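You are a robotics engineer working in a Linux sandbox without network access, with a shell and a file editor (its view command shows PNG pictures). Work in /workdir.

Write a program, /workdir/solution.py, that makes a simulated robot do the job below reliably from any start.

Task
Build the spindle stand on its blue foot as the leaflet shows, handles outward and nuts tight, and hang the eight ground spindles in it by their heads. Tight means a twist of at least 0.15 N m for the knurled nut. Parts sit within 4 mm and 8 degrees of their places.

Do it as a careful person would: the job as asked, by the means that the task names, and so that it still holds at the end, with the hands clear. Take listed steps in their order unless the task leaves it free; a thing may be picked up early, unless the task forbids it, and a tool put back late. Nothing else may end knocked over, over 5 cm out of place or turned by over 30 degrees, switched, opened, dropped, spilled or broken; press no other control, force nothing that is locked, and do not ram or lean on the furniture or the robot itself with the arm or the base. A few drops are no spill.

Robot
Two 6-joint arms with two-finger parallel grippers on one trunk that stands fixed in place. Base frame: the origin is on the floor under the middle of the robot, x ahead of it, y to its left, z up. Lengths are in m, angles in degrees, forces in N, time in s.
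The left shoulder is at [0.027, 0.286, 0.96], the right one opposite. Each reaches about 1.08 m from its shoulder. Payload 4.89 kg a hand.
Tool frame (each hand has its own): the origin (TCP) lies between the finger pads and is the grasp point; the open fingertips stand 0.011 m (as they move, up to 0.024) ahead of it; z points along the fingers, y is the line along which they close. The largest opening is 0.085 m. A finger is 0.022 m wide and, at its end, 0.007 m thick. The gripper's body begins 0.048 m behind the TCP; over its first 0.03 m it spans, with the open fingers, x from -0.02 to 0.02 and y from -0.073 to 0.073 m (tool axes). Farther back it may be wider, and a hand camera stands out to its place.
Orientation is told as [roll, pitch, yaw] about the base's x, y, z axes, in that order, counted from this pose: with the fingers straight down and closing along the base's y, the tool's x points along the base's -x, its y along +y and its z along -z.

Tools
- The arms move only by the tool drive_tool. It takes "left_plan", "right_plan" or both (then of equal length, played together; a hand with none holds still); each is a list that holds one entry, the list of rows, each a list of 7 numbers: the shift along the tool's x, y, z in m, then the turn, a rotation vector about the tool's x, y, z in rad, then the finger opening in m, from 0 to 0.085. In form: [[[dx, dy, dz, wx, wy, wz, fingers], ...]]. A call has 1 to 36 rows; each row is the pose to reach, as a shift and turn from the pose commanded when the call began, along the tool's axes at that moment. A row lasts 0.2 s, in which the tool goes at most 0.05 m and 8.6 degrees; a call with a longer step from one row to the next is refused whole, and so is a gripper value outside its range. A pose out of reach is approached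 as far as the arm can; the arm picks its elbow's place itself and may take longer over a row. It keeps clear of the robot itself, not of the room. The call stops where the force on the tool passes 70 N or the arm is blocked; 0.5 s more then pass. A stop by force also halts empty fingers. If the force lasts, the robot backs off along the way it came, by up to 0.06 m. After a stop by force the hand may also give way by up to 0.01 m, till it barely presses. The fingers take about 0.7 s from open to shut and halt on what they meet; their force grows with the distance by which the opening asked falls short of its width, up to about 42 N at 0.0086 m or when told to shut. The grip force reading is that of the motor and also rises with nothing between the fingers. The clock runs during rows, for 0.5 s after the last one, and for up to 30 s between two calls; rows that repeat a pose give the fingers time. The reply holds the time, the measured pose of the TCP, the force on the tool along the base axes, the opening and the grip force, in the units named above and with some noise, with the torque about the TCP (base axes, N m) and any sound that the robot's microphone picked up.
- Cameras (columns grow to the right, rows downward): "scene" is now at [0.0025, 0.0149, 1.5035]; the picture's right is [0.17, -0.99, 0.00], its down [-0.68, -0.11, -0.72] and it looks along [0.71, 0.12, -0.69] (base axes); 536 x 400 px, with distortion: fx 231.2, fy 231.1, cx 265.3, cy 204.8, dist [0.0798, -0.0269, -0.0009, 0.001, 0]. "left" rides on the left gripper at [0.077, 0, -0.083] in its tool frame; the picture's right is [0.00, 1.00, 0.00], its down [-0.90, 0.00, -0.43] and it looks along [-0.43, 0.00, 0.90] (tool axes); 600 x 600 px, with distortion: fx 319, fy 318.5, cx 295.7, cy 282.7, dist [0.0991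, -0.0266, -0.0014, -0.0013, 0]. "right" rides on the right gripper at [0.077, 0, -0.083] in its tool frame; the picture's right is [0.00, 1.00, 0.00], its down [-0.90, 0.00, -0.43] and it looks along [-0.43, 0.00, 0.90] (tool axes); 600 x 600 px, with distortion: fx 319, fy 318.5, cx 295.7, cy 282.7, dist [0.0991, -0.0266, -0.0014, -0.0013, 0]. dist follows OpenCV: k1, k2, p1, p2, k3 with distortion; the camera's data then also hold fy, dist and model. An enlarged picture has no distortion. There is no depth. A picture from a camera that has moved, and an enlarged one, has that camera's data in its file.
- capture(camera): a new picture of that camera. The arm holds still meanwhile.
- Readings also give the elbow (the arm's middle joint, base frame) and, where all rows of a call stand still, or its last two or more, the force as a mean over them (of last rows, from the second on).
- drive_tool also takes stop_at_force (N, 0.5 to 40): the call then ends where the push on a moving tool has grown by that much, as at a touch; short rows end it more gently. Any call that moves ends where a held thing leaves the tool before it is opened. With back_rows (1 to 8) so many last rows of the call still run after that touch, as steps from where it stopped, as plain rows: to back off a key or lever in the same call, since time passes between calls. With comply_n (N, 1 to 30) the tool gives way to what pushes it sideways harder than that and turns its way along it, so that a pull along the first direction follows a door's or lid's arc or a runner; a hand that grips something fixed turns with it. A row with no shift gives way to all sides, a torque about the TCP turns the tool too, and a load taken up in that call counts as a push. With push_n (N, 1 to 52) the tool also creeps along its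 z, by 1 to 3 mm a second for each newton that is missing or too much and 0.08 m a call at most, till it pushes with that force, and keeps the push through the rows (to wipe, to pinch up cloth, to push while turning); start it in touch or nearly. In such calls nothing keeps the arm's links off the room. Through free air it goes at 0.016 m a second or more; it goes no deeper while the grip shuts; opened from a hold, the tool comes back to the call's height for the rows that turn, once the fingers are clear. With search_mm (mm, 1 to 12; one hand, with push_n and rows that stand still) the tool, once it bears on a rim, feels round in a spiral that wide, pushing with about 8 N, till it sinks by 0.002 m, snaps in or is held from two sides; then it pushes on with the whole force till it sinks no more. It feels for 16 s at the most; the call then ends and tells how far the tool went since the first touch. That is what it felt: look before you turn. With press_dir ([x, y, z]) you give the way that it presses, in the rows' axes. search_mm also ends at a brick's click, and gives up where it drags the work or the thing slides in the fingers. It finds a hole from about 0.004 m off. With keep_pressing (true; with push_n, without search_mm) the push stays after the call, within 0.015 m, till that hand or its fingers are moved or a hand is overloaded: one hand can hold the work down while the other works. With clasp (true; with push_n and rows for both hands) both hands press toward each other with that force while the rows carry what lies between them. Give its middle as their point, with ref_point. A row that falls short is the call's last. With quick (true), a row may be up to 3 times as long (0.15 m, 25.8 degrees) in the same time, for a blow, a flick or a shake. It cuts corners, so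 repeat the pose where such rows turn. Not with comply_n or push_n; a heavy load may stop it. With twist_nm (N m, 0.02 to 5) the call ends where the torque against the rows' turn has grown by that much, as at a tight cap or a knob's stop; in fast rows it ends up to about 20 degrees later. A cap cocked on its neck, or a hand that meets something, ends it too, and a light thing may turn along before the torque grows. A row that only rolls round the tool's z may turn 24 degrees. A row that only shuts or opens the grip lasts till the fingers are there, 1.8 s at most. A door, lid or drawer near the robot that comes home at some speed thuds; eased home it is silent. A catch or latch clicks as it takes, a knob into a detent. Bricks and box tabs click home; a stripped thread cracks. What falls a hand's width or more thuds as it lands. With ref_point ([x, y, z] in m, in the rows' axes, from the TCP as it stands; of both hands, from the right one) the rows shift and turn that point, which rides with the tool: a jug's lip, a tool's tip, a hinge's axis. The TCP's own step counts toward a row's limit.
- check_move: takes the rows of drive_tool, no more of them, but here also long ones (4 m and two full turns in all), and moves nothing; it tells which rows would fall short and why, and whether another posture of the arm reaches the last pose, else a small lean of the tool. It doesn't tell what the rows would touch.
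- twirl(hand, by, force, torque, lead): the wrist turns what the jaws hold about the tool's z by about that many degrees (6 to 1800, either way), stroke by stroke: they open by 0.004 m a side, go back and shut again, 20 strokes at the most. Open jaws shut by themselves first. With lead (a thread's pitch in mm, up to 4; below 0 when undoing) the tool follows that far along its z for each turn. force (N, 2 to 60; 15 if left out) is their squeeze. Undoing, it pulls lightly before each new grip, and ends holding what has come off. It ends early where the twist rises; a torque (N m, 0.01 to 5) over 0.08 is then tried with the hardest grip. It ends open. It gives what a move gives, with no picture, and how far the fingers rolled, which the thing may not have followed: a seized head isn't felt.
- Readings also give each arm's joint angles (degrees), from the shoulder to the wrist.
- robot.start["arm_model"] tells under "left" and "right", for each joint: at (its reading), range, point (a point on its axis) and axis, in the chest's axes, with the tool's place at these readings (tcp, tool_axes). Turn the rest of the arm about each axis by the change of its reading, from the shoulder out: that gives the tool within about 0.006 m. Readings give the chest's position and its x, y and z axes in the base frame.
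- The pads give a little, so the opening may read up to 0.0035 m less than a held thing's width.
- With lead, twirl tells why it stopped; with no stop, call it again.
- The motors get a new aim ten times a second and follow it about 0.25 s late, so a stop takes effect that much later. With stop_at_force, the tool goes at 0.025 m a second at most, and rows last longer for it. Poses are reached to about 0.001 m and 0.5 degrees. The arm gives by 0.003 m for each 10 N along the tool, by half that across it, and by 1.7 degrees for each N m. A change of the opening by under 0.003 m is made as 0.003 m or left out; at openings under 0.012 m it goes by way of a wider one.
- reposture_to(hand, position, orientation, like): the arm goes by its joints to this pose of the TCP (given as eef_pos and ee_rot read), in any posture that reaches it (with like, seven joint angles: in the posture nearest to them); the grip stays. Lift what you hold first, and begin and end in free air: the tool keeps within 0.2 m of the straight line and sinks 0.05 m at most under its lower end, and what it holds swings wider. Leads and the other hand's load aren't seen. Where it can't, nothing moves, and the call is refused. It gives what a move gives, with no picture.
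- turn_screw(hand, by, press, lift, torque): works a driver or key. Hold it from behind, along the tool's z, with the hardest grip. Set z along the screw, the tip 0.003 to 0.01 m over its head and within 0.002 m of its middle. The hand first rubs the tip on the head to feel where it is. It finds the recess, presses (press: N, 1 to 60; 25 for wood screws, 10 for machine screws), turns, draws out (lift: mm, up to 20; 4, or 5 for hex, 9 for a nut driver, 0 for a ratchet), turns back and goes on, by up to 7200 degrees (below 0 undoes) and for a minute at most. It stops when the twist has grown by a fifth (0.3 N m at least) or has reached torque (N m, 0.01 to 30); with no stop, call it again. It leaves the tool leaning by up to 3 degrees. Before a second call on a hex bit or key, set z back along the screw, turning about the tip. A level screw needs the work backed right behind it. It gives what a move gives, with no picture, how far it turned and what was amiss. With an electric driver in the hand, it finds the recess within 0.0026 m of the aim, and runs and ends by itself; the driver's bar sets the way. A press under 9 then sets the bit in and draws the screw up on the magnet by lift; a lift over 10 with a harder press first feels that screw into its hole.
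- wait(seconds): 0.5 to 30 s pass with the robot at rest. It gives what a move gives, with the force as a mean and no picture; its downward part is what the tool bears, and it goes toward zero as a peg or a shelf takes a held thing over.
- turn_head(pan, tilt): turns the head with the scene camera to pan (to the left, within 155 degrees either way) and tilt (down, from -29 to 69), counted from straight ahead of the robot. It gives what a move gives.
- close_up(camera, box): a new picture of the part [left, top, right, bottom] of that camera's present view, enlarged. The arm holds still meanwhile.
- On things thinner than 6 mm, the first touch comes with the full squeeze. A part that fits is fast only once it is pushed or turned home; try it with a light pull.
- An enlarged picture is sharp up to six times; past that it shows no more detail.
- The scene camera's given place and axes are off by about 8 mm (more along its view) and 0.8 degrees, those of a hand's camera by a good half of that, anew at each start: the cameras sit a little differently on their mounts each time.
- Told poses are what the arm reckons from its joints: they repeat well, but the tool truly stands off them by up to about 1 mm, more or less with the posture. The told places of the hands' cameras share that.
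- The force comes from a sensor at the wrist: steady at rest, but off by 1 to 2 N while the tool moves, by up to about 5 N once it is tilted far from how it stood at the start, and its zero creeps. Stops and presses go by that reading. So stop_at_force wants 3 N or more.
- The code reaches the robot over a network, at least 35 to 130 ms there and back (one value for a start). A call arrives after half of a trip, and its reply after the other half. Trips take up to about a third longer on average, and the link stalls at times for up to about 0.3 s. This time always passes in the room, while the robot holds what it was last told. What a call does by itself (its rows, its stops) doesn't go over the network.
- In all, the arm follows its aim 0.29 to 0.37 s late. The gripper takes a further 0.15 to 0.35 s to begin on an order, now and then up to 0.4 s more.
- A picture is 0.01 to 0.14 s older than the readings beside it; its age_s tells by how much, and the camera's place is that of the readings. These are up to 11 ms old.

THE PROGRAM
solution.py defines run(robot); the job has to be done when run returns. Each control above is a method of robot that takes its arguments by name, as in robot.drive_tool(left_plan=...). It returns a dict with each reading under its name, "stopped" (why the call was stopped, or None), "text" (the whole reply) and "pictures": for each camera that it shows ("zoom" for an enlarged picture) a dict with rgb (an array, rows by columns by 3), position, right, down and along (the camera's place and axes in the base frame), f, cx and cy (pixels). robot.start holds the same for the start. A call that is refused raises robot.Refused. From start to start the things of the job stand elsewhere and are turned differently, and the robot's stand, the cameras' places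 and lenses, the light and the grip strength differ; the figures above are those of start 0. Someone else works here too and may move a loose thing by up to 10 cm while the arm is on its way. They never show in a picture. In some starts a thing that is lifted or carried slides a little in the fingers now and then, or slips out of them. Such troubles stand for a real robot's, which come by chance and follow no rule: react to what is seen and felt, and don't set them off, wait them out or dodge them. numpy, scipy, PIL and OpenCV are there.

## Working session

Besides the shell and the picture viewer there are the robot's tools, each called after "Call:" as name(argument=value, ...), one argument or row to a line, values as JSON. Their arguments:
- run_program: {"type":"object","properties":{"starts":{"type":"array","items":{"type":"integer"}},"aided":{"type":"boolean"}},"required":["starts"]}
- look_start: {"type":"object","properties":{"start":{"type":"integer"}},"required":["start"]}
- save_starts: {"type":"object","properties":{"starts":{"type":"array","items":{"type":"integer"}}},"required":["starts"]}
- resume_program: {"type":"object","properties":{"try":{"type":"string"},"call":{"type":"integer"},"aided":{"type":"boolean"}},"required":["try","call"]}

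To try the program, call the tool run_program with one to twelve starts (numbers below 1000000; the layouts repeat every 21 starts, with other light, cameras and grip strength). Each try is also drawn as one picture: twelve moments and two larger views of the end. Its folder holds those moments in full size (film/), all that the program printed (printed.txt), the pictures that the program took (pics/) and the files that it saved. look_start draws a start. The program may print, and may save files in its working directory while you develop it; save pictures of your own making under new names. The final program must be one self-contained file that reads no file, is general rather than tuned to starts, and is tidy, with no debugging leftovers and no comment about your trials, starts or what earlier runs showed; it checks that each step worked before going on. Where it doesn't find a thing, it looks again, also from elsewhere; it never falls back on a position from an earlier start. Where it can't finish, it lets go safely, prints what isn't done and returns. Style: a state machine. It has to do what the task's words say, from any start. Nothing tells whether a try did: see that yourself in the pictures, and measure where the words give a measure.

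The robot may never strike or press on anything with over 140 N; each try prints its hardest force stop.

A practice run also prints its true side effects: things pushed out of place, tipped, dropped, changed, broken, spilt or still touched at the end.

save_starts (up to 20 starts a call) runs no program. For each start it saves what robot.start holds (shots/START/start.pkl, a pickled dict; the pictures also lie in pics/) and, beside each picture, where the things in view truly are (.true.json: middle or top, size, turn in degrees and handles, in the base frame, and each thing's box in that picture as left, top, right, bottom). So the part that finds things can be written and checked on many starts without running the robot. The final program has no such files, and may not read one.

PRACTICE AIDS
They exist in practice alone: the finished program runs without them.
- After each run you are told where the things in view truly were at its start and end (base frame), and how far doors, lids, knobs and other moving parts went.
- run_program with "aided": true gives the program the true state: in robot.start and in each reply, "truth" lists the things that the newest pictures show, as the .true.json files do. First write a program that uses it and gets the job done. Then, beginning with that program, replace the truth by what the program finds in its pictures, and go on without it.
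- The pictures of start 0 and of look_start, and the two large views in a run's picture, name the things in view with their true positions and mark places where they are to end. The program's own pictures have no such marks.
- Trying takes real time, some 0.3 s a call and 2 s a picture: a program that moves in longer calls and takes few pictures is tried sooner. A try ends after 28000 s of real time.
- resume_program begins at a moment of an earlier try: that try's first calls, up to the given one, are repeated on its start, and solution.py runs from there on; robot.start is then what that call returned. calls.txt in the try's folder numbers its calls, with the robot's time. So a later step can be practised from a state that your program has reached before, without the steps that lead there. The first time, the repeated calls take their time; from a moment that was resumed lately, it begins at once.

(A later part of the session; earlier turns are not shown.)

```bash
cd /workdir && cat src/68_nuts.py
```

```text
# ---------------------------------------------------------------- step 5: the nuts

# A nut's frame lies in the middle of its knurl, z pointing away from the collar.
KNURL_RADIUS, KNURL_HALF, COLLAR_RADIUS, COLLAR_END = 0.011, 0.0055, 0.0078, 0.0105
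NUT_RIMS = np.array([(KNURL_HALF, 0.0103), (KNURL_HALF - 0.0006, KNURL_RADIUS), (0.0006 - KNURL_HALF, KNURL_RADIUS),
                     (0.0005 - COLLAR_END, COLLAR_RADIUS), (-COLLAR_END, 0.0073)])
NUT_WIDTH, NUT_OPENING = 2 * KNURL_RADIUS, 0.03
NUT_UNDER_TOOL = fingertip_lead(NUT_WIDTH) - KNURL_HALF + 0.0005
SNUG, TIGHT, FIRM = 0.1, 0.17, 0.26
STEEP = -0.7


def nut_shape(eye):
    """The rims of a nut that show from the eye, and the sides of its knurl."""
    def arc(z, radius, count, least):
        rim = circle(z * Z, radius, count)
        return rim[rim.across @ unit(level(eye)) > least]

    parts = [rod_outline(eye, KNURL_RADIUS, -KNURL_HALF, KNURL_HALF, 3)]
    steep = abs(unit(eye)[2])
    if steep < 0.2:
        parts += [arc(KNURL_HALF, 0.0106, 32, 0), arc(-KNURL_HALF, 0.0106, 32, 0), arc(-COLLAR_END, 0.0075, 24, 0.3)]
    elif eye[2] > 0:
        parts += [arc(KNURL_HALF, 0.0106, 32, -2), arc(KNURL_HALF, 0.0037, 24, -2), arc(-0.005, KNURL_RADIUS, 32, 0.2)]
    else:
        parts += [arc(-COLLAR_END, 0.0075, 24, -2), arc(-COLLAR_END, 0.0037, 24, -2),
                  arc(-KNURL_HALF, 0.0106, 32, -0.6), arc(0.005, KNURL_RADIUS, 32, 0.2)]
    return joined(parts)


def nut_reach(axes, normals):
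    """How far a nut stands out from its middle along each normal, for each direction of its axis."""
    along = (axes @ normals.T)[..., None]
    return (along * NUT_RIMS[:, 0] + np.sqrt(np.maximum(1 - along ** 2, 0)) * NUT_RIMS[:, 1]).max(-1)


def brass_outline(view, near, radius):
    """The planes through the camera that touch the brass thing near a place, or None."""
    scale, middle = view.pixels_per_metre(near), view.project(near)
    rows, columns = np.indices(view.clear.shape)
    away = np.hypot(columns - middle[0], rows - middle[1])
    mask = is_brass(view.smooth(0.0002 * scale)) & (away < radius * scale) & (view.clear > 0)
    size = max(int(0.0012 * scale), 2)
    mask = cv2.morphologyEx(mask.astype(np.uint8), cv2.MORPH_OPEN, np.ones((size | 1,) * 2, np.uint8))
    labels = cv2.connectedComponents(mask)[1]
    counts = np.bincount(labels[(away < 0.012 * scale) & (labels > 0)], minlength=1)
    return touching_planes(view, labels == counts.argmax()) if counts.max() > (0.008 * scale) ** 2 else None


def nut_guesses(views, near):
    """Some unlike poses of a nut whose outline fits the brass in the pictures, the best first."""
    axes = all_directions(2000)
    for radius in (0.024, 0.016):
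        outlines = [planes for planes in (brass_outline(view, near, radius) for view in views) if planes is not None]
        if len(outlines) < 2:
            return []
        planes = np.vstack(outlines)
        middles, misfits = fit_between(planes, nut_reach(axes, planes[:, :3]), 0.0004)
        near = middles[misfits.argmin()]
    guesses = []
    for _ in range(6):
        best = misfits.argmin()
        guesses.append((Pose(middles[best], rotation(swing(Z, axes[best]))), misfits[best]))
        misfits[axes @ axes[best] > 0.88] = np.inf
    return guesses


def face_marks(view, nut):
    """The share of the nut's face that is not plain in a picture, as it should be."""
    eye = nut.inverse()(view.pose.p)
    if abs(unit(eye)[2]) < 0.35:
        return 0.0
    z, radii = (KNURL_HALF, np.arange(0.0048, 0.0097, 0.0004)) if eye[2] > 0 else (-COLLAR_END, (0.0048, 0.0055, 0.0062))
    pixels = view.project(nut(np.array([circle(z * Z, radius, 24).points for radius in radii])))
    brightness = np.log(sample(view.smooth(1), pixels).mean(-1) + 8)
    return float((np.ptp(brightness, axis=0) > 0.2).mean())


def fit_nut(views, near):
    """The pose of the nut near a place, and how well the pictures bear it out."""
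    best = (None, 0.0)
    for guess, misfit in nut_guesses(views, near):
        nut = refine(views, nut_shape, guess, leeway(0.001, 0.001, 0.001, 6, 6), (0.0012, 0.0007))
        marks = np.mean([face_marks(view, nut) for view in views])
        score = agreement(views, nut_shape, nut, 0.0004) - 500 * misfit - 0.3 * marks
        note("    nut guess", guess.R[:, 2], round(misfit * 1e3, 2), "->", nut.R[:, 2], round(marks, 2), round(score, 2))
        if score > best[1]:
            best = (nut, score)
    return best


def for_nuts(bench, view):
    """The picture, with the plate's yellow made grey and the nuts on their studs left out."""
    red, blue, _ = tints(view.smooth(1))
    plate = view.covered(bench.stand(box_corners(0.12, 0.076, PLATE_TOP - 0.012, PLATE_TOP + 0.005))) & (red - blue < 1.08)
    view.image[plate] = view.image[plate].mean(-1, keepdims=True)
    for corner in bench.nuts_on:
        view.hide(nut_seat(bench.stand, corner)(box_corners(0.015, 0.015, -0.013, 0.012)))
    return view


def brass_spots(bench, view, centre, half):
    """The places on the bench or on the plate at which a picture shows a nut-sized patch of brass."""
    plan = Plan(at_height(centre, bench.top + 0.018), half, 0.002)
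    brass = (plan.votes([for_nuts(bench, view)], is_brass) > 0).astype(np.float32)
    filled, spots = cv2.GaussianBlur(brass, (0, 0), 3), []
    off_table = np.abs(plan.points[..., 0] - bench.rack.p[0]) > 0.22
    filled[off_table | (cv2.dilate(cv2.blur(brass, (25, 25)), np.ones((15, 15))) > 0.6)] = 0
    while filled.max() > 0.4 and len(spots) < 8:
        low = plan.points.reshape(-1, 3)[filled.argmax()]
        high = view.at_height(view.project(low), bench.stand.p[2] + HANDLE_TOP)
        spots.append(high if (np.abs(bench.stand.inverse()(high))[:2] < [0.11, 0.064]).all() else low)
        filled[np.linalg.norm(plan.points - low, axis=-1) < 0.019] = 0
    return spots


def survey_nuts(bench):
    """Look for the loose nuts: on and round the rack, then farther off."""
    missing = len(CORNERS) - len(bench.nuts_on)
    bench.loose_nuts = []
    for arm, target, sides in ((bench.right, bench.rack([-0.06, 0, 0]), FROM_THE_FRONT),
                               (bench.left, bench.stand([0, -0.03, 0]), FROM_THE_FRONT + FROM_LOW_DOWN),
                               (bench.right, bench.rack([0.08, -0.05, 0]), FROM_ALL_ROUND),
                               (bench.left, bench.stand([-0.05, 0.08, 0]), FROM_ALL_ROUND)):
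        for view in bench.views(bench.call_up(arm), target, 0.33, sides):
            if arm is bench.right:
                bench.follow_rack(view)
            for spot in brass_spots(bench, view, target, 0.3):
                if all(norm(level(spot - nut.p)) > 0.018 for nut in bench.loose_nuts + bench.false_nuts):
                    bench.loose_nuts.append(Pose(spot))
            note("nuts", [nut.p for nut in bench.loose_nuts])
            if len(bench.loose_nuts) >= missing:
                return
        if bench.loose_nuts:
            return
    bench.false_nuts = []
    raise Setback("no nut was found")


def measure_nut(bench, arm, near):
    """The pose of the nut near a place, from enlarged pictures taken from three sides."""
    views = []
    for lean, turn in ((30, 45), (0, 0), (30, -45), (15, 90), (15, -90), (45, 0), (45, 25), (45, -25)):
        if bench.vantage(arm, near, 0.17, lean, turn) is None:
            continue
        bench.visit(arm, near, 0.17, lean=lean, turn=turn)
        views.append(for_nuts(bench, arm.look_at([near], 50)))
        nut, score = fit_nut(views, near) if len(views) > 2 else (None, 0.0)
        if score > 0.5:
            note("nut", nut.p, nut.R[:, 2], nut.tilt, score)
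            return nut
    bench.false_nuts.append(Pose(near))
    raise Setback("the nut could not be made out")


def standing_flat(bench, arm, nut):
    """The nut's pose on the left arm's reckoning if it stands upright on a level place, else None."""
    height = nut.p[2] - COLLAR_END - arm.top
    support = min((0.0, TRAY_FLOOR, BOARD_HEIGHT, BOARD_HEIGHT + BLOCK_HEIGHT, FOOT_HEIGHT + PLATE_TOP),
                  key=lambda level: abs(level - height))
    if nut.tilt < 8 and abs(support - height) < 0.003:
        return Pose(at_height(nut.p, bench.top + support + COLLAR_END))
    return None


def screwing_grasp(bench, nut):
    """The left hand's grasp from straight above on an upright nut, or None if there is no room or reach."""
    arm, place = bench.left, nut.p + NUT_UNDER_TOOL * Z
    turns = np.arange(-90, 91, 15)
    grasps = [Pose(place, tool_axes(arm.bearing(place) + turn)) for turn in turns]
    gaps = room(grasps, NUT_OPENING, among_nuts(bench, arm)) * [not arm.failed_at(grasp) for grasp in grasps]
    best = (np.minimum(gaps, 0.005) - 1e-5 * np.abs(turns)).argmax()
    return grasps[best] if gaps[best] > 0.002 and bench.allows(arm, grasps[best], grasps[best].shifted(0.06 * Z)) else None


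def nut_grasps(bench, arm, nut):
    """The grasps on a nut for which there is room, each as a pose, the width gripped and a cost."""
    axis = nut.R[:, 2]
    first = unit(np.cross(axis, Z)) if 5 < nut.tilt < 175 else unit(np.cross(axis, X))
    ways = [(about(axis, spin) @ first, nut.p, NUT_WIDTH) for spin in range(0, 360, 15)]
    ways += [(side * axis, nut([0, 0, (KNURL_HALF - COLLAR_END) / 2]), KNURL_HALF + COLLAR_END) for side in (-1, 1)]
    grasps, things = [], among_nuts(bench, arm)
    for across, middle, width in ways:
        poses, costs = [], []
        for lean, bite, aside in product(range(-60, 61, 10), (0.001, 0.0035, 0.006), (0, -0.004, 0.004)):
            ahead = about(across, lean) @ unit(across[2] * across - Z)
            if abs(across[2]) < 0.6 and ahead[2] < -0.45 and (bite > 0.003 or abs(ahead @ axis) > 0.7):
                axes = np.column_stack([np.cross(across, ahead), across, ahead])
                poses.append(Pose(middle + axes @ [aside, 0, bite - fingertip_lead(width)], axes))
                costs.append((1 + ahead[2]) + 20 * (ahead[2] > STEEP) + 40 * (0.006 - bite) + 20 * abs(aside))
        if poses:
            gaps = room(poses, width + NUT_OPENING - NUT_WIDTH, things)
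            grasps += [(pose, width, cost + cramp(gap)) for pose, cost, gap in zip(poses, costs, gaps)
                       if gap > 0.0008 and not arm.failed_at(pose)]
    return grasps


def landing_cost(before, after):
    """How bad it is to let a nut go at a tilt, given the tilt at which it lay; None where it may fall any way."""
    if after < 26:
        return (after / 22) ** 2
    if 80 < after < 108:
        return (3 if before > 115 else 8) + ((after - 92) / 14) ** 2
    return 12 if after > 160 else None


def set_down_pose(bench, arm, held, width, lean):
    """Where the hand, at a lean, can set its nut down on the rack for the left hand to take; or None."""
    axis = tool_axes(0, lean, 180) @ held.R[:, 2]
    low = nut_reach(axis[None], -Z[None])[0, 0]
    rack, things = Pose(at_height(bench.rack.p, arm.top + BOARD_HEIGHT), bench.rack.R), among_nuts(bench, arm)
    spots = [rack([x, y, 0]) for y in (0.06, 0.112, 0.0, -0.06) for x in (-0.046, -0.078)]
    if axis[2] > 0.8:
        spots += [rack([0, y, BLOCK_HEIGHT]) for y in (0.06, 0.0, -0.06)]
    choices = []
    for spot in spots:
        upright = Pose(at_height(spot, spot[2] - arm.top + bench.top + COLLAR_END))
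        if any(norm(level(spot - nut.p)) < 0.036 for nut in bench.loose_nuts):
            continue
        if axis[2] > 0.8 and screwing_grasp(bench, upright) is None:
            continue
        axes = [tool_axes(rack.yaw + head, lean, 180) for head in range(0, 360, 15)]
        poses = [Pose(spot + (low + 0.001) * Z - R @ held.p, R) for R in axes]
        gaps = room(poses, width + NUT_OPENING - NUT_WIDTH, things)
        choices += [(cramp(gap) + 0.01 * len(choices) / 24, pose) for gap, pose in zip(gaps, poses) if gap > 0.001]
    for _, pose in sorted(choices, key=lambda choice: choice[0]):
        if bench.allows(arm, pose, pose.shifted(0.05 * Z)):
            return pose
    return None


def plan_turning(bench, arm, nut):
    """The grasp and the setting down that bring a nut nearest to standing upright."""
    plans = []
    for grasp, width, cost in nut_grasps(bench, arm, nut):
        held = grasp.inverse() @ nut
        for lean in range(-40, 81, 5):
            landing = landing_cost(nut.tilt, angle_between(tool_axes(0, lean, 180) @ held.R[:, 2], Z))
            if landing is not None:
                plans.append((cost + landing + (lean / 70) ** 2, grasp, width, held, lean))
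    reached, placed = {}, {}
    for cost, grasp, width, held, lean in sorted(plans, key=lambda plan: plan[0]):
        if id(grasp) not in reached:
            reached[id(grasp)] = bench.allows(arm, grasp, grasp.shifted(-0.03 * grasp.R[:, 2]), grasp.shifted(0.05 * Z))
        kind = (lean, *np.round(np.r_[held.p * 1000, held.R[:, 2] * 10]))
        if reached[id(grasp)] and kind not in placed and len(placed) < 150:
            placed[kind] = set_down_pose(bench, arm, held, width, lean)
            if placed[kind] is not None:
                note("plan", round(cost, 2), "pick", grasp.R[:, 2], width, held.p * 1e3, "place lean", lean, placed[kind].R[:, 2], bench.rack.inverse()((placed[kind] @ held).p), (placed[kind] @ held).tilt, len(placed))
                return grasp, width, placed[kind]
    raise Setback("there is no way to take hold of the nut")


def turn_nut(bench, arm, nut):
    """Take a nut and set it down nearer to upright, within the left hand's reach; returns where."""
    grasp, width, place = plan_turning(bench, arm, nut)
    opening = width + NUT_OPENING - NUT_WIDTH
    bench.go(arm, grasp.shifted(-0.03 * grasp.R[:, 2]), opening)
    seen = sight(arm.look_at([nut.p], 50), nut_shape, nut, unit(nut.p - arm.pose(CAMERA)), "nut")
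    take(arm, grasp.shifted(seen.p - nut.p), 0.03, width, slack=0.003)
    held = arm.pose.inverse() @ seen
    lift(arm, 0.04 * (Z if grasp.R[2, 2] < STEEP else -grasp.R[:, 2]), "nut")
    bench.go(arm, place.shifted(0.03 * Z))
    check_hold(arm, width, "nut")
    arm.settle(place.shifted(0.005 * Z), held.p, within=0.001)
    arm.shift(-0.009 * Z, step=0.002, stop_at_force=4)
    note("set down", (arm.pose.p - place.p) * 1e3, arm.force)
    spot = (arm.pose @ held).p
    arm.grip(opening + 0.002)
    arm.shift(0.035 * unit(Z - arm.pose.R[:, 2]), step=0.01)
    return spot


def fetch_nut(bench, nut):
    """Take an upright nut from above with the left hand; returns its pose in the hand."""
    arm, grasp = bench.left, screwing_grasp(bench, nut)
    bench.go(arm, grasp.shifted(0.03 * Z), NUT_OPENING)
    seen = sight(arm.look_at([nut.p], 50), nut_shape, nut, Z, "nut")
    take(arm, grasp.shifted(seen.p - nut.p), 0.03, NUT_WIDTH)
    held = arm.pose.inverse() @ Pose(seen.p, arm.pose.R @ FINGERS_DOWN)
    lift(arm, 0.03 * Z, "nut")
    return held


def nut_seat(stand, corner):
    """The pose of a nut that is screwed home."""
    return stand @ Pose(CORNERS[corner] + (HANDLE_TOP + COLLAR_END) * Z)


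def nut_on_stud(view, seat):
    """How high over its seat a picture shows a nut on the stud, or None."""
    fits = [follow([view], nut_shape, seat.shifted(height * Z), 0, 0, leeway(0.0005, 0.0005, 0.002))
            for height in np.arange(0, 0.0121, 0.003)]
    nut, share = max(fits, key=lambda fit: fit[1])
    note("nut on stud", (nut.p - seat.p) * 1e3, share)
    return nut.p[2] - seat.p[2] if share > 0.6 else None


def set_nut(bench, held, corner):
    """Bring the nut in the hand in over the plate's middle line, lower it onto a stud, and keep hold of it."""
    arm = bench.left

    def seat():
        return nut_seat(bench.stand, corner).p

    def hand_over(height):
        return Pose(seat() + height * Z, about(Z, arm.bearing(seat()))) @ held.inverse()

    stud = STUD_TIP - HANDLE_TOP
    inside = np.clip(bench.stand.inverse()(arm.pose.p)[0], -0.06, 0.06) * X
    bench.go(arm, hand_over(stud + 0.022).shifted(bench.stand.R @ (inside - CORNERS[corner])))
    arm.move(hand_over(stud + 0.015), LOADED_SHIFT)
    for _ in range(4):
        check_hold(arm, NUT_WIDTH, "nut")
        bench.follow_plate(arm.look())
        nut = arm.pose @ held
        nut = refine([arm.look_at([nut.p], 50)], nut_shape, nut, leeway(0.001, 0.0005))
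        note("nut in hand", (nut.p - (arm.pose @ held).p) * 1e3)
        held = arm.pose.inverse() @ nut
        arm.settle(hand_over(stud + 0.002), held.p, within=0.0003)
        arm.shift(-(stud + 0.002) * Z, step=0.003, stop_at_force=5)
        note("on stud", ((arm.pose @ held).p - seat()) * 1e3, arm.force)
        if ((arm.pose @ held).p - seat())[2] < stud - 0.005:
            return
        arm.move(hand_over(stud + 0.015), step=0.01)
    raise Setback("the nut would not go over the stud")


def regrip_nut(bench, corner):
    """Take hold of a nut that is on its stud already; returns how high over its seat it is."""
    arm, seat = bench.left, nut_seat(bench.stand, corner)
    grasp = Pose(seat.p + NUT_UNDER_TOOL * Z, tool_axes(arm.bearing(seat.p)))
    bench.go(arm, grasp.shifted(0.04 * Z), NUT_OPENING)
    bench.follow_plate(arm.look())
    moved = nut_seat(bench.stand, corner)
    height = nut_on_stud(arm.look_at([moved.p], 50), moved)
    if height is None:
        raise Setback("there is no nut on the stud")
    take(arm, grasp.shifted(moved.p - seat.p + height * Z), 0.025, NUT_WIDTH)
    return height


def run_down(arm):
    """Twirl the nut in the hand down its stud until the twist rises, and rise from it."""
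    for _ in range(3):
        stopped = arm.link.call("twirl", hand=arm.side, by=1800, force=25, torque=SNUG, lead=1)["stopped"]
        note("twirled", arm.link.readings["fingers rolled"], stopped)
        if stopped:
            break
    arm.opening = arm.width
    arm.shift(0.04 * Z)


def pull_tight(arm):
    """Twist the nut in the hand in slow strokes, firmly unless the fingers slip; returns whether it is tight."""
    start = arm.pose
    stroke = [start @ Pose(np.zeros(3), about(Z, 1.5 * (row + 1))) for row in range(MOST_ROWS)]
    for torque in (FIRM, FIRM, TIGHT, TIGHT, TIGHT):
        stopped = arm.play(stroke, twist_nm=torque)
        note("pulled", torque, bool(stopped), turn_between(start, arm.pose))
        if stopped and "torque grew" in stopped:
            return True
        arm.grip(NUT_OPENING)
        arm.move(start)
        arm.grip(0)
    return False


def tighten_nut(bench, corner):
    """Screw a nut down its stud until it is tight."""
    arm = bench.left
    if not holds(arm, NUT_WIDTH):
        regrip_nut(bench, corner)
    for _ in range(3):
        run_down(arm)
        if regrip_nut(bench, corner) < 0.0025 and pull_tight(arm):
            arm.grip(NUT_OPENING)
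            arm.shift(0.04 * Z)
            return
    raise Setback("the nut is not tight")
```

```bash
cd /workdir && cat src/50_bench.py src/55_hands.py
```

```text
# ---------------------------------------------------------------- the workplace

TRAVEL, LOW_TRAVEL, LOADED_SHIFT = 0.25, 0.055, 0.026
FROM_THE_FRONT = ((0, 0, 1.0), (25, 30, 1.15), (25, -30, 1.15))
FROM_LOW_DOWN = ((55, 0, 1.0),)
FROM_ALL_ROUND = ((20, 80, 1.0), (-20, 0, 1.0), (20, 0, 1.0), (20, -80, 1.0))
TABLE_TINTS = (0.02, -0.2)
PARKED = {"left": Pose([0.52, 0.48, 1.1], tool_axes()), "right": Pose([0.48, -0.42, 1.08], tool_axes())}


def distances(points, boxes):
    """How far each point is from the nearest of some boxes, each a pose and half sizes."""
    least = np.full(np.shape(points)[:-1], np.inf)
    for box, half in boxes:
        outside = np.maximum(np.abs(box.inverse()(points)) - half, 0)
        least = np.minimum(least, np.sqrt((outside * outside).sum(-1)))
    return least


def room(poses, width, boxes):
    """For each pose of a hand, its least distance from the boxes."""
    centres, radii = hand_balls(width)
    return (distances(np.array([pose(centres) for pose in poses]), boxes) - radii).min(1)


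class Bench:
    """What is known of the workplace, and ways to look at it and to move about in it."""

    def __init__(self, robot):
        self.link = Link(robot)
        self.left, self.right = Arm(self.link, "left"), Arm(self.link, "right")
        self.stand = self.rack = self.rails = None
        self.standing_legs, self.loose_nuts, self.false_nuts = [], [], []
        self.racked_spindles = list(range(len(SPINDLE_SLOTS)))
        self.legs_in, self.handles_on, self.nuts_on, self.nuts_tight, self.spindles_in = [], [], [], [], []
        self.plate_on = False

    @property
    def top(self):
        return self.left.top

    # -- room

    def tall_things(self):
        leg = (0.007, 0.007, LEG_LENGTH / 2)
        boxes = [(pose @ Pose(Z * LEG_LENGTH / 2), leg) for pose in self.standing_legs]
        if self.rack is not None:
            boxes.append((self.rack @ Pose([0.29, 0.0, 0.1]), (0.05, 0.18, 0.12)))
        if self.stand is not None:
            parts = [(corner - 0.015 * Z, (0.012, 0.012, 0.015)) for corner in CORNERS]
            parts += [(CORNERS[k] + 0.05 * Z, leg) for k in self.legs_in]
            parts += [(0.103 * Z, (0.108, 0.064, 0.003))] * self.plate_on
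            parts += [([x * end, 0, 0.111], half) for end in self.handles_on
                      for x, half in ((0.095, (0.009, 0.062, 0.005)), (0.12, (0.013, 0.034, 0.005)))]
            parts += [(CORNERS[k] + 0.124 * Z, (0.011, 0.011, 0.008)) for k in self.nuts_on]
            parts += [(HOLES[k] + 0.064 * Z, (0.006, 0.006, SPINDLE_LENGTH / 2)) for k in self.spindles_in]
            boxes += [(self.stand @ Pose(middle), half) for middle, half in parts]
        return boxes

    def all_things(self, arm):
        """The tall things and the low ones, at the heights at which this arm sees them."""
        def relief(pose, base, blocks):
            frame = Pose(at_height(pose.p, arm.top + base), pose.R)
            return [(frame @ Pose([x, y, 0]), (a, b, height)) for x, y, a, b, height in blocks]

        front = 0.42 if self.rack is None else self.rack.p[0] - 0.2
        boxes = self.tall_things() + [(Pose([front + 0.5, 0, arm.top - 0.1]), (0.5, 2.0, 0.1))]
        if self.stand is not None:
            boxes += relief(self.stand, 0, FOOT_RELIEF)
        if self.rails is not None:
            boxes += relief(self.rails, 0, RAILS_RELIEF)
        if self.rack is not None:
            boxes += relief(self.rack, 0, [(*RACK_BOARD[0], BOARD_HEIGHT)]) + relief(self.rack, BOARD_HEIGHT, RACK_RELIEF)
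            rack = Pose(at_height(self.rack.p, arm.top + BOARD_HEIGHT), self.rack.R)
            boxes += [(rack @ SPINDLE_SLOTS[k] @ Pose(Z * SPINDLE_LENGTH / 2), (0.005, 0.005, SPINDLE_LENGTH / 2))
                      for k in self.racked_spindles]
            neighbour = Pose([front + 0.36, rack.p[1] - 0.68, arm.top - 0.1])
            boxes.append((neighbour, (0.5, 0.5, 0.1)))
        return boxes

    def other(self, arm):
        return self.right if arm is self.left else self.left

    def nearer_arm(self, place):
        """The arm that works at a place: the right one at the rack, the left one at the stand."""
        return self.left if self.rack.inverse()(place)[1] > 0.22 else self.right

    def allows(self, arm, *poses):
        """Whether the arm reaches these poses with its links clear of everything."""
        for pose in poses:
            q = arm.posture(pose)
            if q is None or distances(arm.links(q), self.all_things(arm)).min() < LINK_RADIUS + 0.01:
                return False
        return True

    def gaps(self, arm, postures):
        """For each posture, how far the arm and its load are from all things and from the other arm."""
        centres, radii = arm.balls(postures)
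        (others,), their_radii = self.other(arm).balls([self.other(arm).joints])
        apart = [(cdist(own, others) - their_radii).min(1) for own in centres]
        over_plate = [(self.stand @ Pose(0.117 * Z), (0.108, 0.064, 0.018))] if self.plate_on else []
        return (np.minimum(distances(centres, self.all_things(arm) + over_plate), apart) - radii).min(1)

    def climb(self, arm, q, height):
        """Postures from q up to a height, drawing back where the reach or the room needs it."""
        way, gap = [q], self.gaps(arm, [q])[0]
        while len(way) < 30:
            pose = arm.forward(way[-1])[0]
            if pose.p[2] >= height:
                break
            back, out = unit(level(arm.base - pose.p)), -pose.R[:, 2]
            compass = [about(Z, angle) @ back for angle in (0, 45, -45, 90, -90, 135, -135, 180)]
            for direction in (Z, Z + 0.5 * back, Z + out, out, *(rise * Z + aside for rise in (1, 0.3) for aside in compass)):
                q = arm.solve(pose.shifted(0.02 * unit(direction)), way[-1])
                if q is not None and arm.strain(q) <= arm.strain(way[-1]):
                    wider = self.gaps(arm, [q])[0]
                    if wider >= min(gap, 0.02) - 0.002:
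                        way, gap = way + [q], wider
                        break
            else:
                break
        return way

    def route(self, arm, start, end):
        """Three runs of postures from one posture to another: up, across by the joints, and down."""
        for height in self.top + TRAVEL + np.arange(0, 0.21, 0.05):
            up, down = self.climb(arm, start, height), self.climb(arm, end, height)[::-1]
            count = int(np.degrees(np.abs(down[0] - up[-1]) * [2, 2, 2, 1, 1, 0.7]).max()) + 2
            across = np.linspace(up[-1], down[0], count)
            gaps = self.gaps(arm, [*across[::3], across[-1]])
            if gaps.min() >= max(min(0.03, gaps[0] - 0.003, gaps[-1] - 0.003), 0.012):
                return up, across, down
        raise Setback(f"there is no free way for the {arm.side} arm")

    def low_route(self, arm, start, end):
        """Three runs of postures for a load: up, straight across no higher than is needed, and down; or None."""
        first, last = arm.forward(start)[0], arm.forward(end)[0]
        count = int(max(norm(level(last.p - first.p)) / 0.012, np.degrees(np.abs(end - start)).max() / 2.5)) + 2
        run, guides = 0.012 * np.arange(count), np.linspace(start, end, count)
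        line = [Pose(level(p), arm.forward(q)[0].R) for p, q in zip(np.linspace(first.p, last.p, count), guides)]
        at_start, at_end = np.minimum(self.gaps(arm, [start, end]) - 0.002, 0.02)
        needs = np.minimum(np.minimum(at_start + 0.25 * run, 0.018 + 0.25 * run[::-1]), 0.025)

        def posture(k, z, need):
            q = arm.solve(line[k].shifted(z * Z), guides[k])
            easy = q is not None and arm.strain(q) <= max(arm.strain(start), 0.03)
            return q if easy and self.gaps(arm, [q])[0] >= need else None

        outline = np.vstack([hand_balls(arm.width)[0], arm.load])
        heights = np.max([first.p[2] - run, last.p[2] - run[::-1],
                          [self.top + LOW_TRAVEL - pose(outline)[:, 2].min() for pose in line]], axis=0)
        for k in [*range(count), *reversed(range(count)), *range(count)]:
            z = next((z for z in heights[k] + np.arange(0, 0.25, 0.008) if posture(k, z, needs[k]) is not None), None)
            if z is None:
                return None
            heights = np.maximum(heights, z - np.abs(run - run[k]))
        runs = [[posture(0, z, at_start) for z in np.arange(first.p[2], heights[0] + 0.004, 0.008)],
                [posture(k, z, need) for k, (z, need) in enumerate(zip(heights, needs))],
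                [posture(-1, z, at_end) for z in np.arange(last.p[2], heights[-1] + 0.004, 0.008)[::-1]]]
        return None if any(q is None for run in runs for q in run) else runs

    def go(self, arm, goal, opening=None):
        """Travel to a pose through free air; slowly and low over the bench with a part in the hand."""
        if opening is not None:
            arm.opening = opening
        loaded = arm.opening == 0
        step = LOADED_SHIFT if loaded else ROW_SHIFT
        if norm(level(goal.p - arm.pose.p)) < 0.03 and turn_between(goal, arm.pose) < 10:
            return arm.move(goal, step)
        start, end = arm.solve(arm.pose, arm.joints), arm.posture(goal)
        start = arm.joints if start is None else start
        if end is None:
            raise Setback(f"the {arm.side} arm cannot reach its goal")
        rows = []
        for run in (loaded and self.low_route(arm, start, end)) or self.route(arm, start, end):
            if len(run) > 1:
                rows += rows[-1:] + thinned([arm.forward(q)[0] for q in run], step)
        arm.fly(rows[:-1] + [goal])

    def park(self, arm):
        if norm(arm.pose.p - PARKED[arm.side].p) > 0.02:
            self.go(arm, PARKED[arm.side])

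    def call_up(self, arm):
        """Make way for one arm by parking the other."""
        self.park(self.other(arm))
        return arm

    def clear(self, arm, keep_hold=False):
        """Let go, unless told to keep hold, and rise straight up out of the work."""
        if arm.opening == 0 and not keep_hold:
            arm.grip(min(arm.width + 0.012, FULL_OPEN))
        if arm.pose.R[2, 2] > -0.6 and not keep_hold:
            arm.shift(-0.04 * arm.pose.R[:, 2], stop_at_force=15)
        way = self.climb(arm, arm.joints, self.top + TRAVEL)
        if len(way) > 1:
            told = arm.forward(way[0])[0].inverse() @ arm.pose
            arm.play([arm.forward(q)[0] @ told for q in way[1:]], stop_at_force=20)

    def stand_aside(self, arm):
        """Take a part in the left hand up and out of the other hand's view of the stand."""
        here = arm.pose
        self.go(arm, Pose([min(here.p[0], 0.64), self.stand.p[1] + 0.28, self.top + TRAVEL + 0.06], here.R))

    def put_down(self, arm):
        """Lower what the hand still holds onto the bench beside the stand, and let go."""
        if arm.opening == 0 and arm.width > 0.003:
            self.clear(arm, keep_hold=True)
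            spot = self.stand.p + [0.02, 0.27, 0] if arm is self.left else self.rack([0, -0.22, 0])
            self.go(arm, Pose(at_height(spot, self.top + TRAVEL), arm.pose.R))
            arm.shift(-TRAVEL * Z, stop_at_force=6)
            arm.grip(arm.width + 0.015)

    def vantage(self, arm, target, distance, lean=0, turn=0, roll=0):
        """A free pose within reach from which the arm's camera sees the target, or None."""
        for farther, more in product((1.0, 1.2, 1.45), range(0, 61, 10)):
            axes = tool_axes(arm.bearing(target) + turn, min(lean + more, 60), roll)
            pose = viewpoint(target, distance * farther, axes)
            if room([pose], FULL_OPEN, self.all_things(arm))[0] > 0.025 and self.allows(arm, pose):
                return pose
        return None

    def visit(self, arm, target, distance, opening=FULL_OPEN, **how):
        """Take the arm's camera to where it sees a place."""
        pose = self.vantage(arm, target, distance, **how)
        if pose is None:
            raise Setback(f"the {arm.side} camera cannot get a view of the place")
        self.go(arm, pose, 0 if arm.opening == 0 else opening)

    def view(self, arm, target, distance, **how):
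        self.visit(arm, target, distance, **how)
        return arm.look()

    def views(self, arm, target, distance, sides=FROM_THE_FRONT):
        """Pictures of a place from one side after another, for as long as they are asked for."""
        for lean, turn, farther in sides:
            if self.vantage(arm, target, distance * farther, lean, turn) is not None:
                yield self.view(arm, target, distance * farther, lean=lean, turn=turn)

    # -- the stand

    def foot_in(self, view, near, half):
        """The foot's pose as one picture shows it, or None."""
        centre = at_height(near, self.top + 0.012)
        pose, score = find_flat([view], is_blue, FOOT_BOXES, centre, half, 0.004, np.arange(-180, 0, 3), 0.02)
        if score < 0.4:
            return None
        yaw = pose.yaw if self.stand is None else self.stand.yaw + wrap(pose.yaw - self.stand.yaw, 180)
        pose = Pose(at_height(pose.p, self.top + FOOT_HEIGHT), about(Z, yaw))
        pose = scan([view], foot_outline(self.legs_in), pose, 0.012, 3, 0.0 if self.legs_in else 0.018)
        pose, share = follow([view], foot_with(self.legs_in), pose, 0, 0, leeway(0.004, 0.004, 0.006, 1, 1, 2))
        note("foot", pose.p, pose.yaw, score, share)
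        return pose if share > 0.45 else None

    def balance(self, arm, view, foot):
        """Take a camera's colour cast from the bare table round the foot."""
        plan = Plan(at_height(foot.p, self.top), 0.2, 0.004)
        colours, seen = plan.colours(view)
        beyond = (np.abs(foot.inverse()(plan.points))[..., :2] - [0.125, 0.08]).max(-1)
        red, blue, _ = tints(colours[seen & (beyond > 0.012) & (beyond < 0.035)])
        if len(red) > 100:
            cast = np.clip([np.median(red), np.median(blue)] - np.array(TABLE_TINTS), -0.3, 0.3)
            change = np.exp([-cast[0], 0, -cast[1]], dtype=np.float32)
            arm.gains, view.image = arm.gains * change, view.image * change

    def find_foot(self):
        """Look for the foot all over the bench."""
        for place in ([0.76, 0.17], [0.72, 0.4], [0.72, -0.05]):
            target = np.array([*place, self.top])
            for view in self.views(self.left, target, 0.42):
                foot = self.foot_in(view, target, 0.45)
                if foot is not None:
                    self.stand = Pose(at_height(foot.p, self.top + FOOT_HEIGHT), about(Z, foot.yaw))
                    self.balance(self.left, view, foot)
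                    return
        raise Setback("the foot was not found")

    def calibrate(self, arm):
        """Find how the arm's camera truly sits on it, from views of the foot; returns the foot's pose."""
        arm.mount, views, poses = np.zeros(6), [], []
        for lean, turn, roll in ((0, 0, 90), (0, 0, 0), (0, 0, -90), (35, -25, -30), (45, 0, 0), (35, 25, 30)):
            if self.vantage(arm, self.stand.p, 0.25, lean, turn, roll) is None:
                continue
            view = self.view(arm, self.stand.p, 0.25, lean=lean, turn=turn, roll=roll)
            foot = self.foot_in(view, self.stand.p, 0.3)
            if foot is not None:
                views.append(view)
                poses.append(foot)
        if len(views) < 4:
            raise Setback("too few pictures showed the foot")
        mount, foot, misfit = calibrate(views, poses, foot_with([]))
        note("calibrated", arm.side, len(views), mount[:3] * 1e3, np.degrees(mount[3:]), foot.p, foot.yaw, misfit)
        if misfit > 0.0009:
            raise Setback("the foot did not stay in one place")
        self.balance(arm, views[1], foot)
        arm.mount, arm.top = mount, foot.p[2] - FOOT_HEIGHT
        return Pose(foot.p, about(Z, foot.yaw))

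    def follow_plate(self, view, reach=0.006):
        """Measure the stand again by the plate that lies on it."""
        guess = self.stand @ Pose(PLATE_TOP * Z)
        plate, share = follow([view], plate_with(self.handles_on, self.spindles_in), guess, reach, 1, leeway(0.002, 0.002, yaw=0.4))
        note("stand by plate", (plate.p - guess.p) * 1e3, plate.yaw - guess.yaw, share)
        if share < 0.4:
            raise Setback("the stand is no longer where it was")
        self.stand = plate @ Pose(-PLATE_TOP * Z)

    # -- the rack

    def find_rack(self):
        """Look for the board that holds the legs and the spindles; a finer measurement stays if it agrees."""
        target = at_height(self.stand.p - [0.02, 0.3, 0] if self.rack is None else self.rack.p, self.top + BOARD_HEIGHT)
        for view in self.views(self.right, target, 0.4):
            if self.rack is None:
                self.balance(self.right, view, self.stand)
            rack, score = find_flat([view], is_wood, RACK_BOARD, target, 0.36, 0.004, np.arange(-30, 31, 2), 0.02)
            note("rack", rack.p, rack.yaw, score)
            if score > 0.45:
                if self.rack is None or norm(rack.p - self.rack.p) > 0.012 or turn_between(rack, self.rack) > 4:
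                    self.rack = rack
                return
        raise Setback("the rack was not found")

    def follow_rack(self, view):
        """Measure the rack again with the right camera; returns whether the picture bore it out."""
        guess = Pose(at_height(self.rack.p, self.right.top + BOARD_HEIGHT), self.rack.R)
        rack, share = follow([view], block_shape, guess, 0.012, 2, leeway(0.002, 0.002, yaw=1))
        note("rack by block", (rack.p - guess.p) * 1e3, rack.yaw - guess.yaw, share)
        if share > 0.5:
            self.rack = rack
        return share > 0.5


# ---------------------------------------------------------------- taking hold


def sight(view, shape, pose, kept, name, reach=0.005):
    """Measure a part again just before it is taken; it may have shifted, but not along `kept`."""
    start = Pose(pose.p, rotation(swing(Z, kept)))
    inner = start.inverse() @ pose
    moved, share = follow([view], lambda eye: shape(inner.inverse()(eye)).placed(inner), start, reach, 0,
                          leeway(0.002, 0.002))
    note(name, "close", (moved.p - pose.p) * 1e3, share)
    if share < 0.5:
        raise Setback(f"the {name} is no longer where it was")
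    return moved @ inner


def take(arm, grasp, approach, width, slack=0.002):
    """Close in along the fingers, feeling for obstacles, and grip a thing of a known width."""
    opening, ahead = arm.opening, grasp.R[:, 2]
    arm.settle(grasp.shifted(-approach * ahead), along=ahead)
    for _ in range(3):
        stopped = arm.shift(grasp.p - arm.pose.p, stop_at_force=6)
        if not stopped or norm(grasp.p - arm.pose.p) < slack:
            if abs(arm.grip(0) - width) < 0.003:
                arm.last_grasp = arm.pose
                return
            note("width", arm.width)
            arm.grip(opening)
            break
        note("met", (grasp.p - arm.pose.p) * 1e3, arm.force)
        arm.shift(-0.004 * ahead)
    arm.shift(-approach * ahead)
    arm.failed_grasps.append(grasp)
    raise Setback("the fingers could not take hold")


def lift(arm, rise, name):
    """Raise the part that has just been taken, and check that it came along."""
    width = arm.width
    arm.shift(rise, step=0.01)
    check_hold(arm, width, name)


def set_down(bench, arm, place, over=0.035):
    """Bring the hand to a pose, or as near it from above as what it holds allows, and let go."""
    bench.go(arm, place.shifted(over * Z))
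    arm.shift(-(over + 0.004) * Z, step=0.003, stop_at_force=5)
    note("set down", (arm.pose.p - place.p) * 1e3, arm.force)
    arm.grip(arm.width + 0.012)
    arm.shift(0.035 * unit(Z - arm.pose.R[:, 2]), step=0.01)


def among_nuts(bench, arm):
    return bench.all_things(arm) + [(nut, (0.011, 0.011, 0.011)) for nut in bench.loose_nuts]


def cramp(gap):
    return (np.maximum(0.004 - gap, 0) / 0.003) ** 2


def holds(arm, width):
    return arm.opening == 0 and abs(arm.width - width) < 0.003


def check_hold(arm, width, name):
    if not holds(arm, width):
        raise Setback(f"the {name} has left the hand")
```

```bash
cd /workdir && cat src/90_job.py src/80_review.py
```

```text
# ---------------------------------------------------------------- the state machine

MOST_SETBACKS, MOST_TURNINGS = 7, 4


class State(Enum):
    SURVEY = auto()
    PLACE_FOOT = auto()
    CALIBRATE_RIGHT = auto()
    FETCH_LEG = auto()
    PICK_UP_LEG = auto()
    SEAT_LEG = auto()
    FETCH_PLATE = auto()
    SEAT_PLATE = auto()
    FETCH_HANDLE = auto()
    SEAT_HANDLE = auto()
    FIND_NUT = auto()
    TURN_NUT = auto()
    FETCH_NUT = auto()
    SET_NUT = auto()
    TIGHTEN_NUT = auto()
    FETCH_SPINDLE = auto()
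    PICK_UP_SPINDLE = auto()
    PASS_SPINDLE = auto()
    HANG_SPINDLE = auto()
    RECOVER = auto()
    INSPECT = auto()
    GIVE_UP = auto()
    FINISH = auto()
    END = auto()


# The states that begin with a part in a hand: which hand, and how wide the part is there.
CARRYING = {State.SEAT_LEG: ("left", LEG_SIDE), State.SEAT_PLATE: ("left", PLATE_THICKNESS),
            State.SEAT_HANDLE: ("left", BAR_WIDTH), State.SET_NUT: ("left", NUT_WIDTH),
            State.PASS_SPINDLE: ("right", SHANK_WIDTH), State.HANG_SPINDLE: ("left", HEAD_WIDTH)}


class Job:
    """Each state is a method that does one step, checks it, and returns the next state."""

    def __init__(self, bench):
        self.bench = bench
        self.state = State.SURVEY
        self.failures, self.turnings = [], 0
        self.least_lacking = np.inf
        self.foot_placed = self.right_calibrated = self.legs_found = False
        self.held = self.end = self.nut = self.nut_near = self.turner = None

    def run(self):
        while self.state is not State.END:
            checkpoint(self)
            try:
                self.state = getattr(self, self.state.name.lower())()
            except Exception as setback:
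                note(setback if isinstance(setback, Setback) else __import__("traceback").format_exc())
                print(f"{self.state.name}: {setback}")
                self.state = self.after_setback()

    def after_setback(self):
        if self.state in (State.GIVE_UP, State.FINISH):
            return State.END
        self.failures.append(self.failures[-1] if self.state is State.RECOVER else self.state)
        self.turnings = 0
        return State.RECOVER if len(self.failures) <= MOST_SETBACKS else State.GIVE_UP

    def left_to_do(self):
        """The steps in the leaflet's order, each with its first state and how many parts it still lacks."""
        bench = self.bench
        return [(State.PLACE_FOOT, "foot", int(not self.foot_placed)),
                (State.FETCH_LEG, "leg", len(CORNERS) - len(bench.legs_in)),
                (State.FETCH_PLATE, "plate", int(not bench.plate_on)),
                (State.FETCH_HANDLE, "handle", len(HANDLE_ENDS) - len(bench.handles_on)),
                (State.TIGHTEN_NUT, "tightening", len(bench.nuts_on) - len(bench.nuts_tight)),
                (State.FIND_NUT, "nut", len(CORNERS) - len(bench.nuts_on)),
                (State.FETCH_SPINDLE, "spindle", len(HOLES) - len(bench.spindles_in))]

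    def next_step(self):
        steps = [(state, count) for state, _, count in self.left_to_do() if count]
        lacking = sum(count for _, count in steps)
        if lacking < self.least_lacking:
            self.least_lacking, self.failures, self.turnings = lacking, [], 0
            self.bench.left.failed_grasps, self.bench.right.failed_grasps = [], []
        if self.foot_placed and not self.right_calibrated:
            return State.CALIBRATE_RIGHT
        return steps[0][0] if steps else State.INSPECT

    def count_turning(self, name):
        self.turnings += 1
        if self.turnings > MOST_TURNINGS:
            raise Setback(f"the {name} would not come to lie as it should")

    # -- getting ready

    def survey(self):
        bench = self.bench
        bench.call_up(bench.left)
        bench.find_foot()
        bench.call_up(bench.right)
        bench.find_rack()
        bench.standing_legs = [bench.rack @ slot for slot in LEG_SLOTS]
        bench.stand = bench.calibrate(bench.call_up(bench.left))
        return self.next_step()

    def place_foot(self):
        bench = self.bench
        bench.call_up(bench.left)
        measure_foot(bench)
        pivot, goal = place_for_foot(bench, [bench.view(bench.left, bench.stand(-FOOT_HEIGHT * Z) - 0.03 * X, 0.45)])
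        for _ in range(4):
            if norm(bench.stand.p - goal.p) < 0.012 and abs(wrap(bench.stand.yaw - goal.yaw)) < 6:
                self.foot_placed = True
                return self.next_step()
            slide_foot(bench, pivot, goal)
            measure_foot(bench)
        raise Setback("the foot would not go to its place")

    def calibrate_right(self):
        self.bench.calibrate(self.bench.call_up(self.bench.right))
        self.right_calibrated = True
        return self.next_step()

    # -- the leaflet's steps

    def fetch_leg(self):
        bench = self.bench
        bench.call_up(bench.left)
        if not self.legs_found:
            find_legs(bench)
            self.legs_found = True
            if len(bench.standing_legs) + len(bench.legs_in) < len(CORNERS):
                return State.PICK_UP_LEG
        if not bench.standing_legs:
            raise Setback("no leg was found")
        self.held = fetch_leg(bench)
        return State.SEAT_LEG

    def pick_up_leg(self):
        """Take a leg that lies about; where it lies badly, lay it down elsewhere first."""
        leg = find_rod(self.bench, LEG)
        if leg is None:
            return State.FETCH_LEG
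        self.held = fetch_lying_leg(self.bench, leg)
        if self.held is not None:
            return State.SEAT_LEG
        self.count_turning("leg")
        move_rod(self.bench, LEG, leg)
        return State.PICK_UP_LEG

    def seat_leg(self):
        corner = first_missing(range(len(CORNERS)), self.bench.legs_in)
        seat_leg(self.bench, self.held, corner)
        self.bench.legs_in.append(corner)
        return self.next_step()

    def fetch_plate(self):
        """Take the plate; where it lies too low for that, lay it back on its rails first."""
        self.bench.call_up(self.bench.left)
        plate = find_plate(self.bench)
        self.held = fetch_plate(self.bench, plate)
        if self.held is not None:
            return State.SEAT_PLATE
        self.count_turning("plate")
        move_plate(self.bench, plate)
        return State.FETCH_PLATE

    def seat_plate(self):
        seat_plate(self.bench, self.held)
        self.bench.plate_on = True
        return self.next_step()

    def fetch_handle(self):
        self.bench.call_up(self.bench.left)
        self.held, self.end = fetch_handle(self.bench)
        return State.SEAT_HANDLE

    def seat_handle(self):
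        seat_handle(self.bench, self.held, self.end)
        self.bench.handles_on.append(self.end)
        return self.next_step()

    def find_nut(self):
        bench = self.bench
        if self.nut_near is None:
            survey_nuts(bench)
            bench.loose_nuts.sort(key=lambda nut: nut.p[1])
            self.nut_near = bench.loose_nuts.pop().p
        near, self.nut_near = self.nut_near, None
        self.turner = bench.call_up(bench.nearer_arm(near))
        self.nut = measure_nut(bench, self.turner, near)
        upright = standing_flat(bench, self.turner, self.nut)
        if upright is None or screwing_grasp(bench, upright) is None:
            return State.TURN_NUT
        self.nut = upright
        return State.FETCH_NUT

    def turn_nut(self):
        self.count_turning("nut")
        self.nut_near = turn_nut(self.bench, self.turner, self.nut)
        return State.FIND_NUT

    def fetch_nut(self):
        self.bench.call_up(self.bench.left)
        self.held = fetch_nut(self.bench, self.nut)
        return State.SET_NUT

    def set_nut(self):
        corner = first_missing(range(len(CORNERS)), self.bench.nuts_on)
        set_nut(self.bench, self.held, corner)
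        self.bench.nuts_on.append(corner)
        return State.TIGHTEN_NUT

    def tighten_nut(self):
        corner = first_missing(self.bench.nuts_on[::-1], self.bench.nuts_tight)
        tighten_nut(self.bench, corner)
        self.bench.nuts_tight.append(corner)
        return self.next_step()

    def fetch_spindle(self):
        bench = self.bench
        bench.go(bench.left, Pose(bench.stand([-0.02, -0.05, 0.3]), tool_axes()))
        find_spindles(bench)
        astray = len(bench.racked_spindles) + len(bench.spindles_in) < len(HOLES)
        # After setbacks, a spindle that lies about and the next one in the rack are tried by turns.
        if not bench.racked_spindles or astray and len(self.failures) % 2:
            return State.PICK_UP_SPINDLE
        self.held = fetch_spindle(bench)
        return State.PASS_SPINDLE

    def pick_up_spindle(self):
        """Take a spindle that lies about; where it lies badly, lay it into the rack first."""
        spindle = find_rod(self.bench, SPINDLE)
        if spindle is None:
            raise Setback("a spindle was not found")
        self.held = fetch_lying_spindle(self.bench, spindle)
        if self.held is not None:
            return State.PASS_SPINDLE
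        self.count_turning("spindle")
        move_rod(self.bench, SPINDLE, spindle)
        return State.FETCH_SPINDLE

    def pass_spindle(self):
        self.held = pass_spindle(self.bench, self.held)
        return State.HANG_SPINDLE

    def hang_spindle(self):
        hole = first_missing(range(len(HOLES)), self.bench.spindles_in)
        hang_spindle(self.bench, self.held, hole)
        self.bench.spindles_in.append(hole)
        return self.next_step()

    # -- checks, setbacks and the end

    def inspect(self):
        """Look the finished stand over."""
        review_stand(self.bench, self.bench.call_up(self.bench.left))
        if self.next_step() is not State.INSPECT:
            raise Setback("a part is not in its place")
        return State.FINISH

    def empty_hand(self, arm):
        """Lay down what a hand carries: a leg or a spindle where it can be taken again, else where it came from."""
        bench, failed = self.bench, self.failures[-1]
        if arm.opening or arm.width < 0.003 or failed in (State.PLACE_FOOT, State.TIGHTEN_NUT):
            return
        if norm(arm.pose.p - arm.last_grasp.p) > 0.01:
            bench.clear(arm, keep_hold=True)
            rod = {State.SEAT_LEG: LEG, State.HANG_SPINDLE: SPINDLE}.get(failed)
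            try:
                set_down(bench, arm, resting_pose(bench, arm, rod, self.held) if rod else arm.last_grasp)
            except Setback:
                bench.put_down(arm)

    def free_hands(self, carrier=None):
        """Raise both hands out of the work, an open one first and out of the way; only the carrier keeps its part."""
        first, second = sorted((self.bench.left, self.bench.right), key=lambda arm: arm.opening == 0)
        for arm in (first, second):
            if arm is not carrier:
                self.empty_hand(arm)
            self.bench.clear(arm, keep_hold=arm is carrier)
            if arm is first and second.opening == 0 and norm(first.pose.p - second.pose.p) < 0.35:
                self.bench.park(first)

    def recover(self):
        """Get the hands clear, look at the stand again, and go on from what is found."""
        bench, failed, self.legs_found = self.bench, self.failures[-1], False
        side, width = CARRYING.get(failed, (None, 0.0))
        carrier = getattr(bench, side) if side and holds(getattr(bench, side), width) else None
        if self.failures.count(failed) % 2 == 0:
            carrier = None
        self.free_hands(carrier)
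        if failed is State.SURVEY:
            return State.SURVEY
        if not self.right_calibrated:
            bench.call_up(bench.left)
            measure_foot(bench)
            return State.PLACE_FOOT
        if carrier is None:
            bench.call_up(bench.right)
            bench.find_rack()
            review_stand(bench, bench.call_up(bench.left))
            return self.next_step()
        if carrier is bench.left:
            bench.stand_aside(carrier)
            locate_stand(bench, bench.right)
            bench.park(bench.right)
        return failed

    def give_up(self):
        print("Not done:", ", ".join(f"{count} x {name}" for _, name, count in self.left_to_do() if count) or "the last check")
        self.free_hands()
        return State.FINISH

    def finish(self):
        for arm in (self.bench.left, self.bench.right):
            self.bench.clear(arm)
            self.bench.park(arm)
        return State.END


def run(robot):
    Job(Bench(robot)).run()


# ---------------------------------------------------------------- looking over the stand


def stand_by_plate(bench, view):
    """The stand's pose if a picture shows the plate lying on its legs, else None."""
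    middle, shape = bench.stand(PLATE_TOP * Z), plate_with(bench.handles_on, bench.spindles_in)
    plate, score = find_flat([view], is_yellow, [(0.0, 0.0, 0.085, 0.064)], middle, 0.2, 0.004,
                             bench.stand.yaw + np.arange(-90, 90, 3), 0.012)
    plate, share = follow([view], shape, plate, 0.027, 3, leeway(0.002, 0.002, yaw=1))
    note("stand by yellow", score, plate.p, plate.yaw, share)
    return plate @ Pose(-PLATE_TOP * Z) if score > 0.5 and share > 0.42 else None


def locate_stand(bench, arm):
    """Find the stand again, wherever it has got to, and see whether the plate lies on it."""
    for view in bench.views(arm, bench.stand(0.06 * Z), 0.33, FROM_THE_FRONT + FROM_ALL_ROUND):
        stand = stand_by_plate(bench, view) if len(bench.legs_in) == len(CORNERS) else None
        if stand is not None:
            bench.stand, bench.plate_on = stand, True
            return
        foot = None if bench.plate_on else bench.foot_in(view, bench.stand.p, 0.3)
        if foot is not None:
            bench.stand = Pose(at_height(foot.p, bench.stand.p[2]), about(Z, foot.yaw))
            return
    raise Setback("the stand was not found")


def sits(views, shape, place):
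    """Whether the pictures show a part in its place."""
    pose, share = follow(views, shape, place, 0, 0, leeway(0.0005, 0.0005, 0.002))
    note("  sits", shape.__name__, (pose.p - place.p) * 1e3, share)
    return share > 0.55 and norm(pose.p - place.p) < 0.0035


def review_legs(bench, arm):
    """Take stock of the legs that stand in their sockets."""
    views = [bench.view(arm, bench.stand(0.06 * Z), 0.3, lean=lean, turn=turn) for lean, turn in ((20, -25), (35, 25))]
    bench.legs_in = [k for k in range(len(CORNERS)) if sits(views, leg_shape, bench.stand @ leg_place(k))]


def parts_at_end(bench, view, end):
    """The parts that a picture shows in their places at one end of the plate."""
    plate = bench.stand @ Pose(PLATE_TOP * Z)
    plate = follow([view], plate_with(bench.handles_on, bench.spindles_in), plate, 0.005, 0, leeway(0.002, 0.002))[0]
    stand = plate @ Pose(-PLATE_TOP * Z)
    marks = handle_place(stand, end)([[x, y, z] for x, z in ((-0.005, 0), (0.005, 0), (0.0335, -0.003))
                                      for y in np.linspace(-0.02, 0.02, 7)])
    found = {("handle", end)} if is_green(sample(view.image, view.project(marks))).mean() > 0.85 else set()
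    found |= {("nut", k) for k, corner in enumerate(CORNERS)
              if corner[0] * end > 0 and nut_on_stud(view, nut_seat(stand, k)) is not None}
    return found | {("spindle", k) for k, hole in enumerate(HOLES)
                    if hole[0] * end > 0 and hangs(view, stand(hole + PLATE_TOP * Z))}


def review_top(bench, arm):
    """Take stock of the parts on the plate; one that seems to be missing is looked for from other sides."""
    expected = {*product(["handle"], bench.handles_on), *product(["nut"], bench.nuts_on),
                *product(["spindle"], bench.spindles_in)}
    found = set()
    for lean, turn in ((0, 0), (20, 35), (20, -35)):
        for end in HANDLE_ENDS:
            bench.visit(arm, bench.stand([0.06 * end, 0, PLATE_TOP]), 0.22, lean=lean, turn=turn)
            view = arm.look_at(bench.stand([[x * end, y, HANDLE_TOP] for x in (0, 0.135) for y in (-0.065, 0.065)]))
            found |= parts_at_end(bench, view, end)
        if expected <= found:
            break
    bench.handles_on, bench.nuts_on, bench.spindles_in = (sorted(k for name, k in found if name == kind)
                                                          for kind in ("handle", "nut", "spindle"))
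    bench.nuts_tight = [k for k in bench.nuts_on if k in bench.nuts_tight]


def review_stand(bench, arm):
    """Take stock of the parts that are in their places."""
    locate_stand(bench, arm)
    if bench.plate_on:
        review_top(bench, arm)
    elif len(bench.legs_in) < len(CORNERS):
        review_legs(bench, arm)
    note("review", bench.legs_in, bench.plate_on, bench.handles_on, bench.nuts_on, bench.nuts_tight, bench.spindles_in)
```

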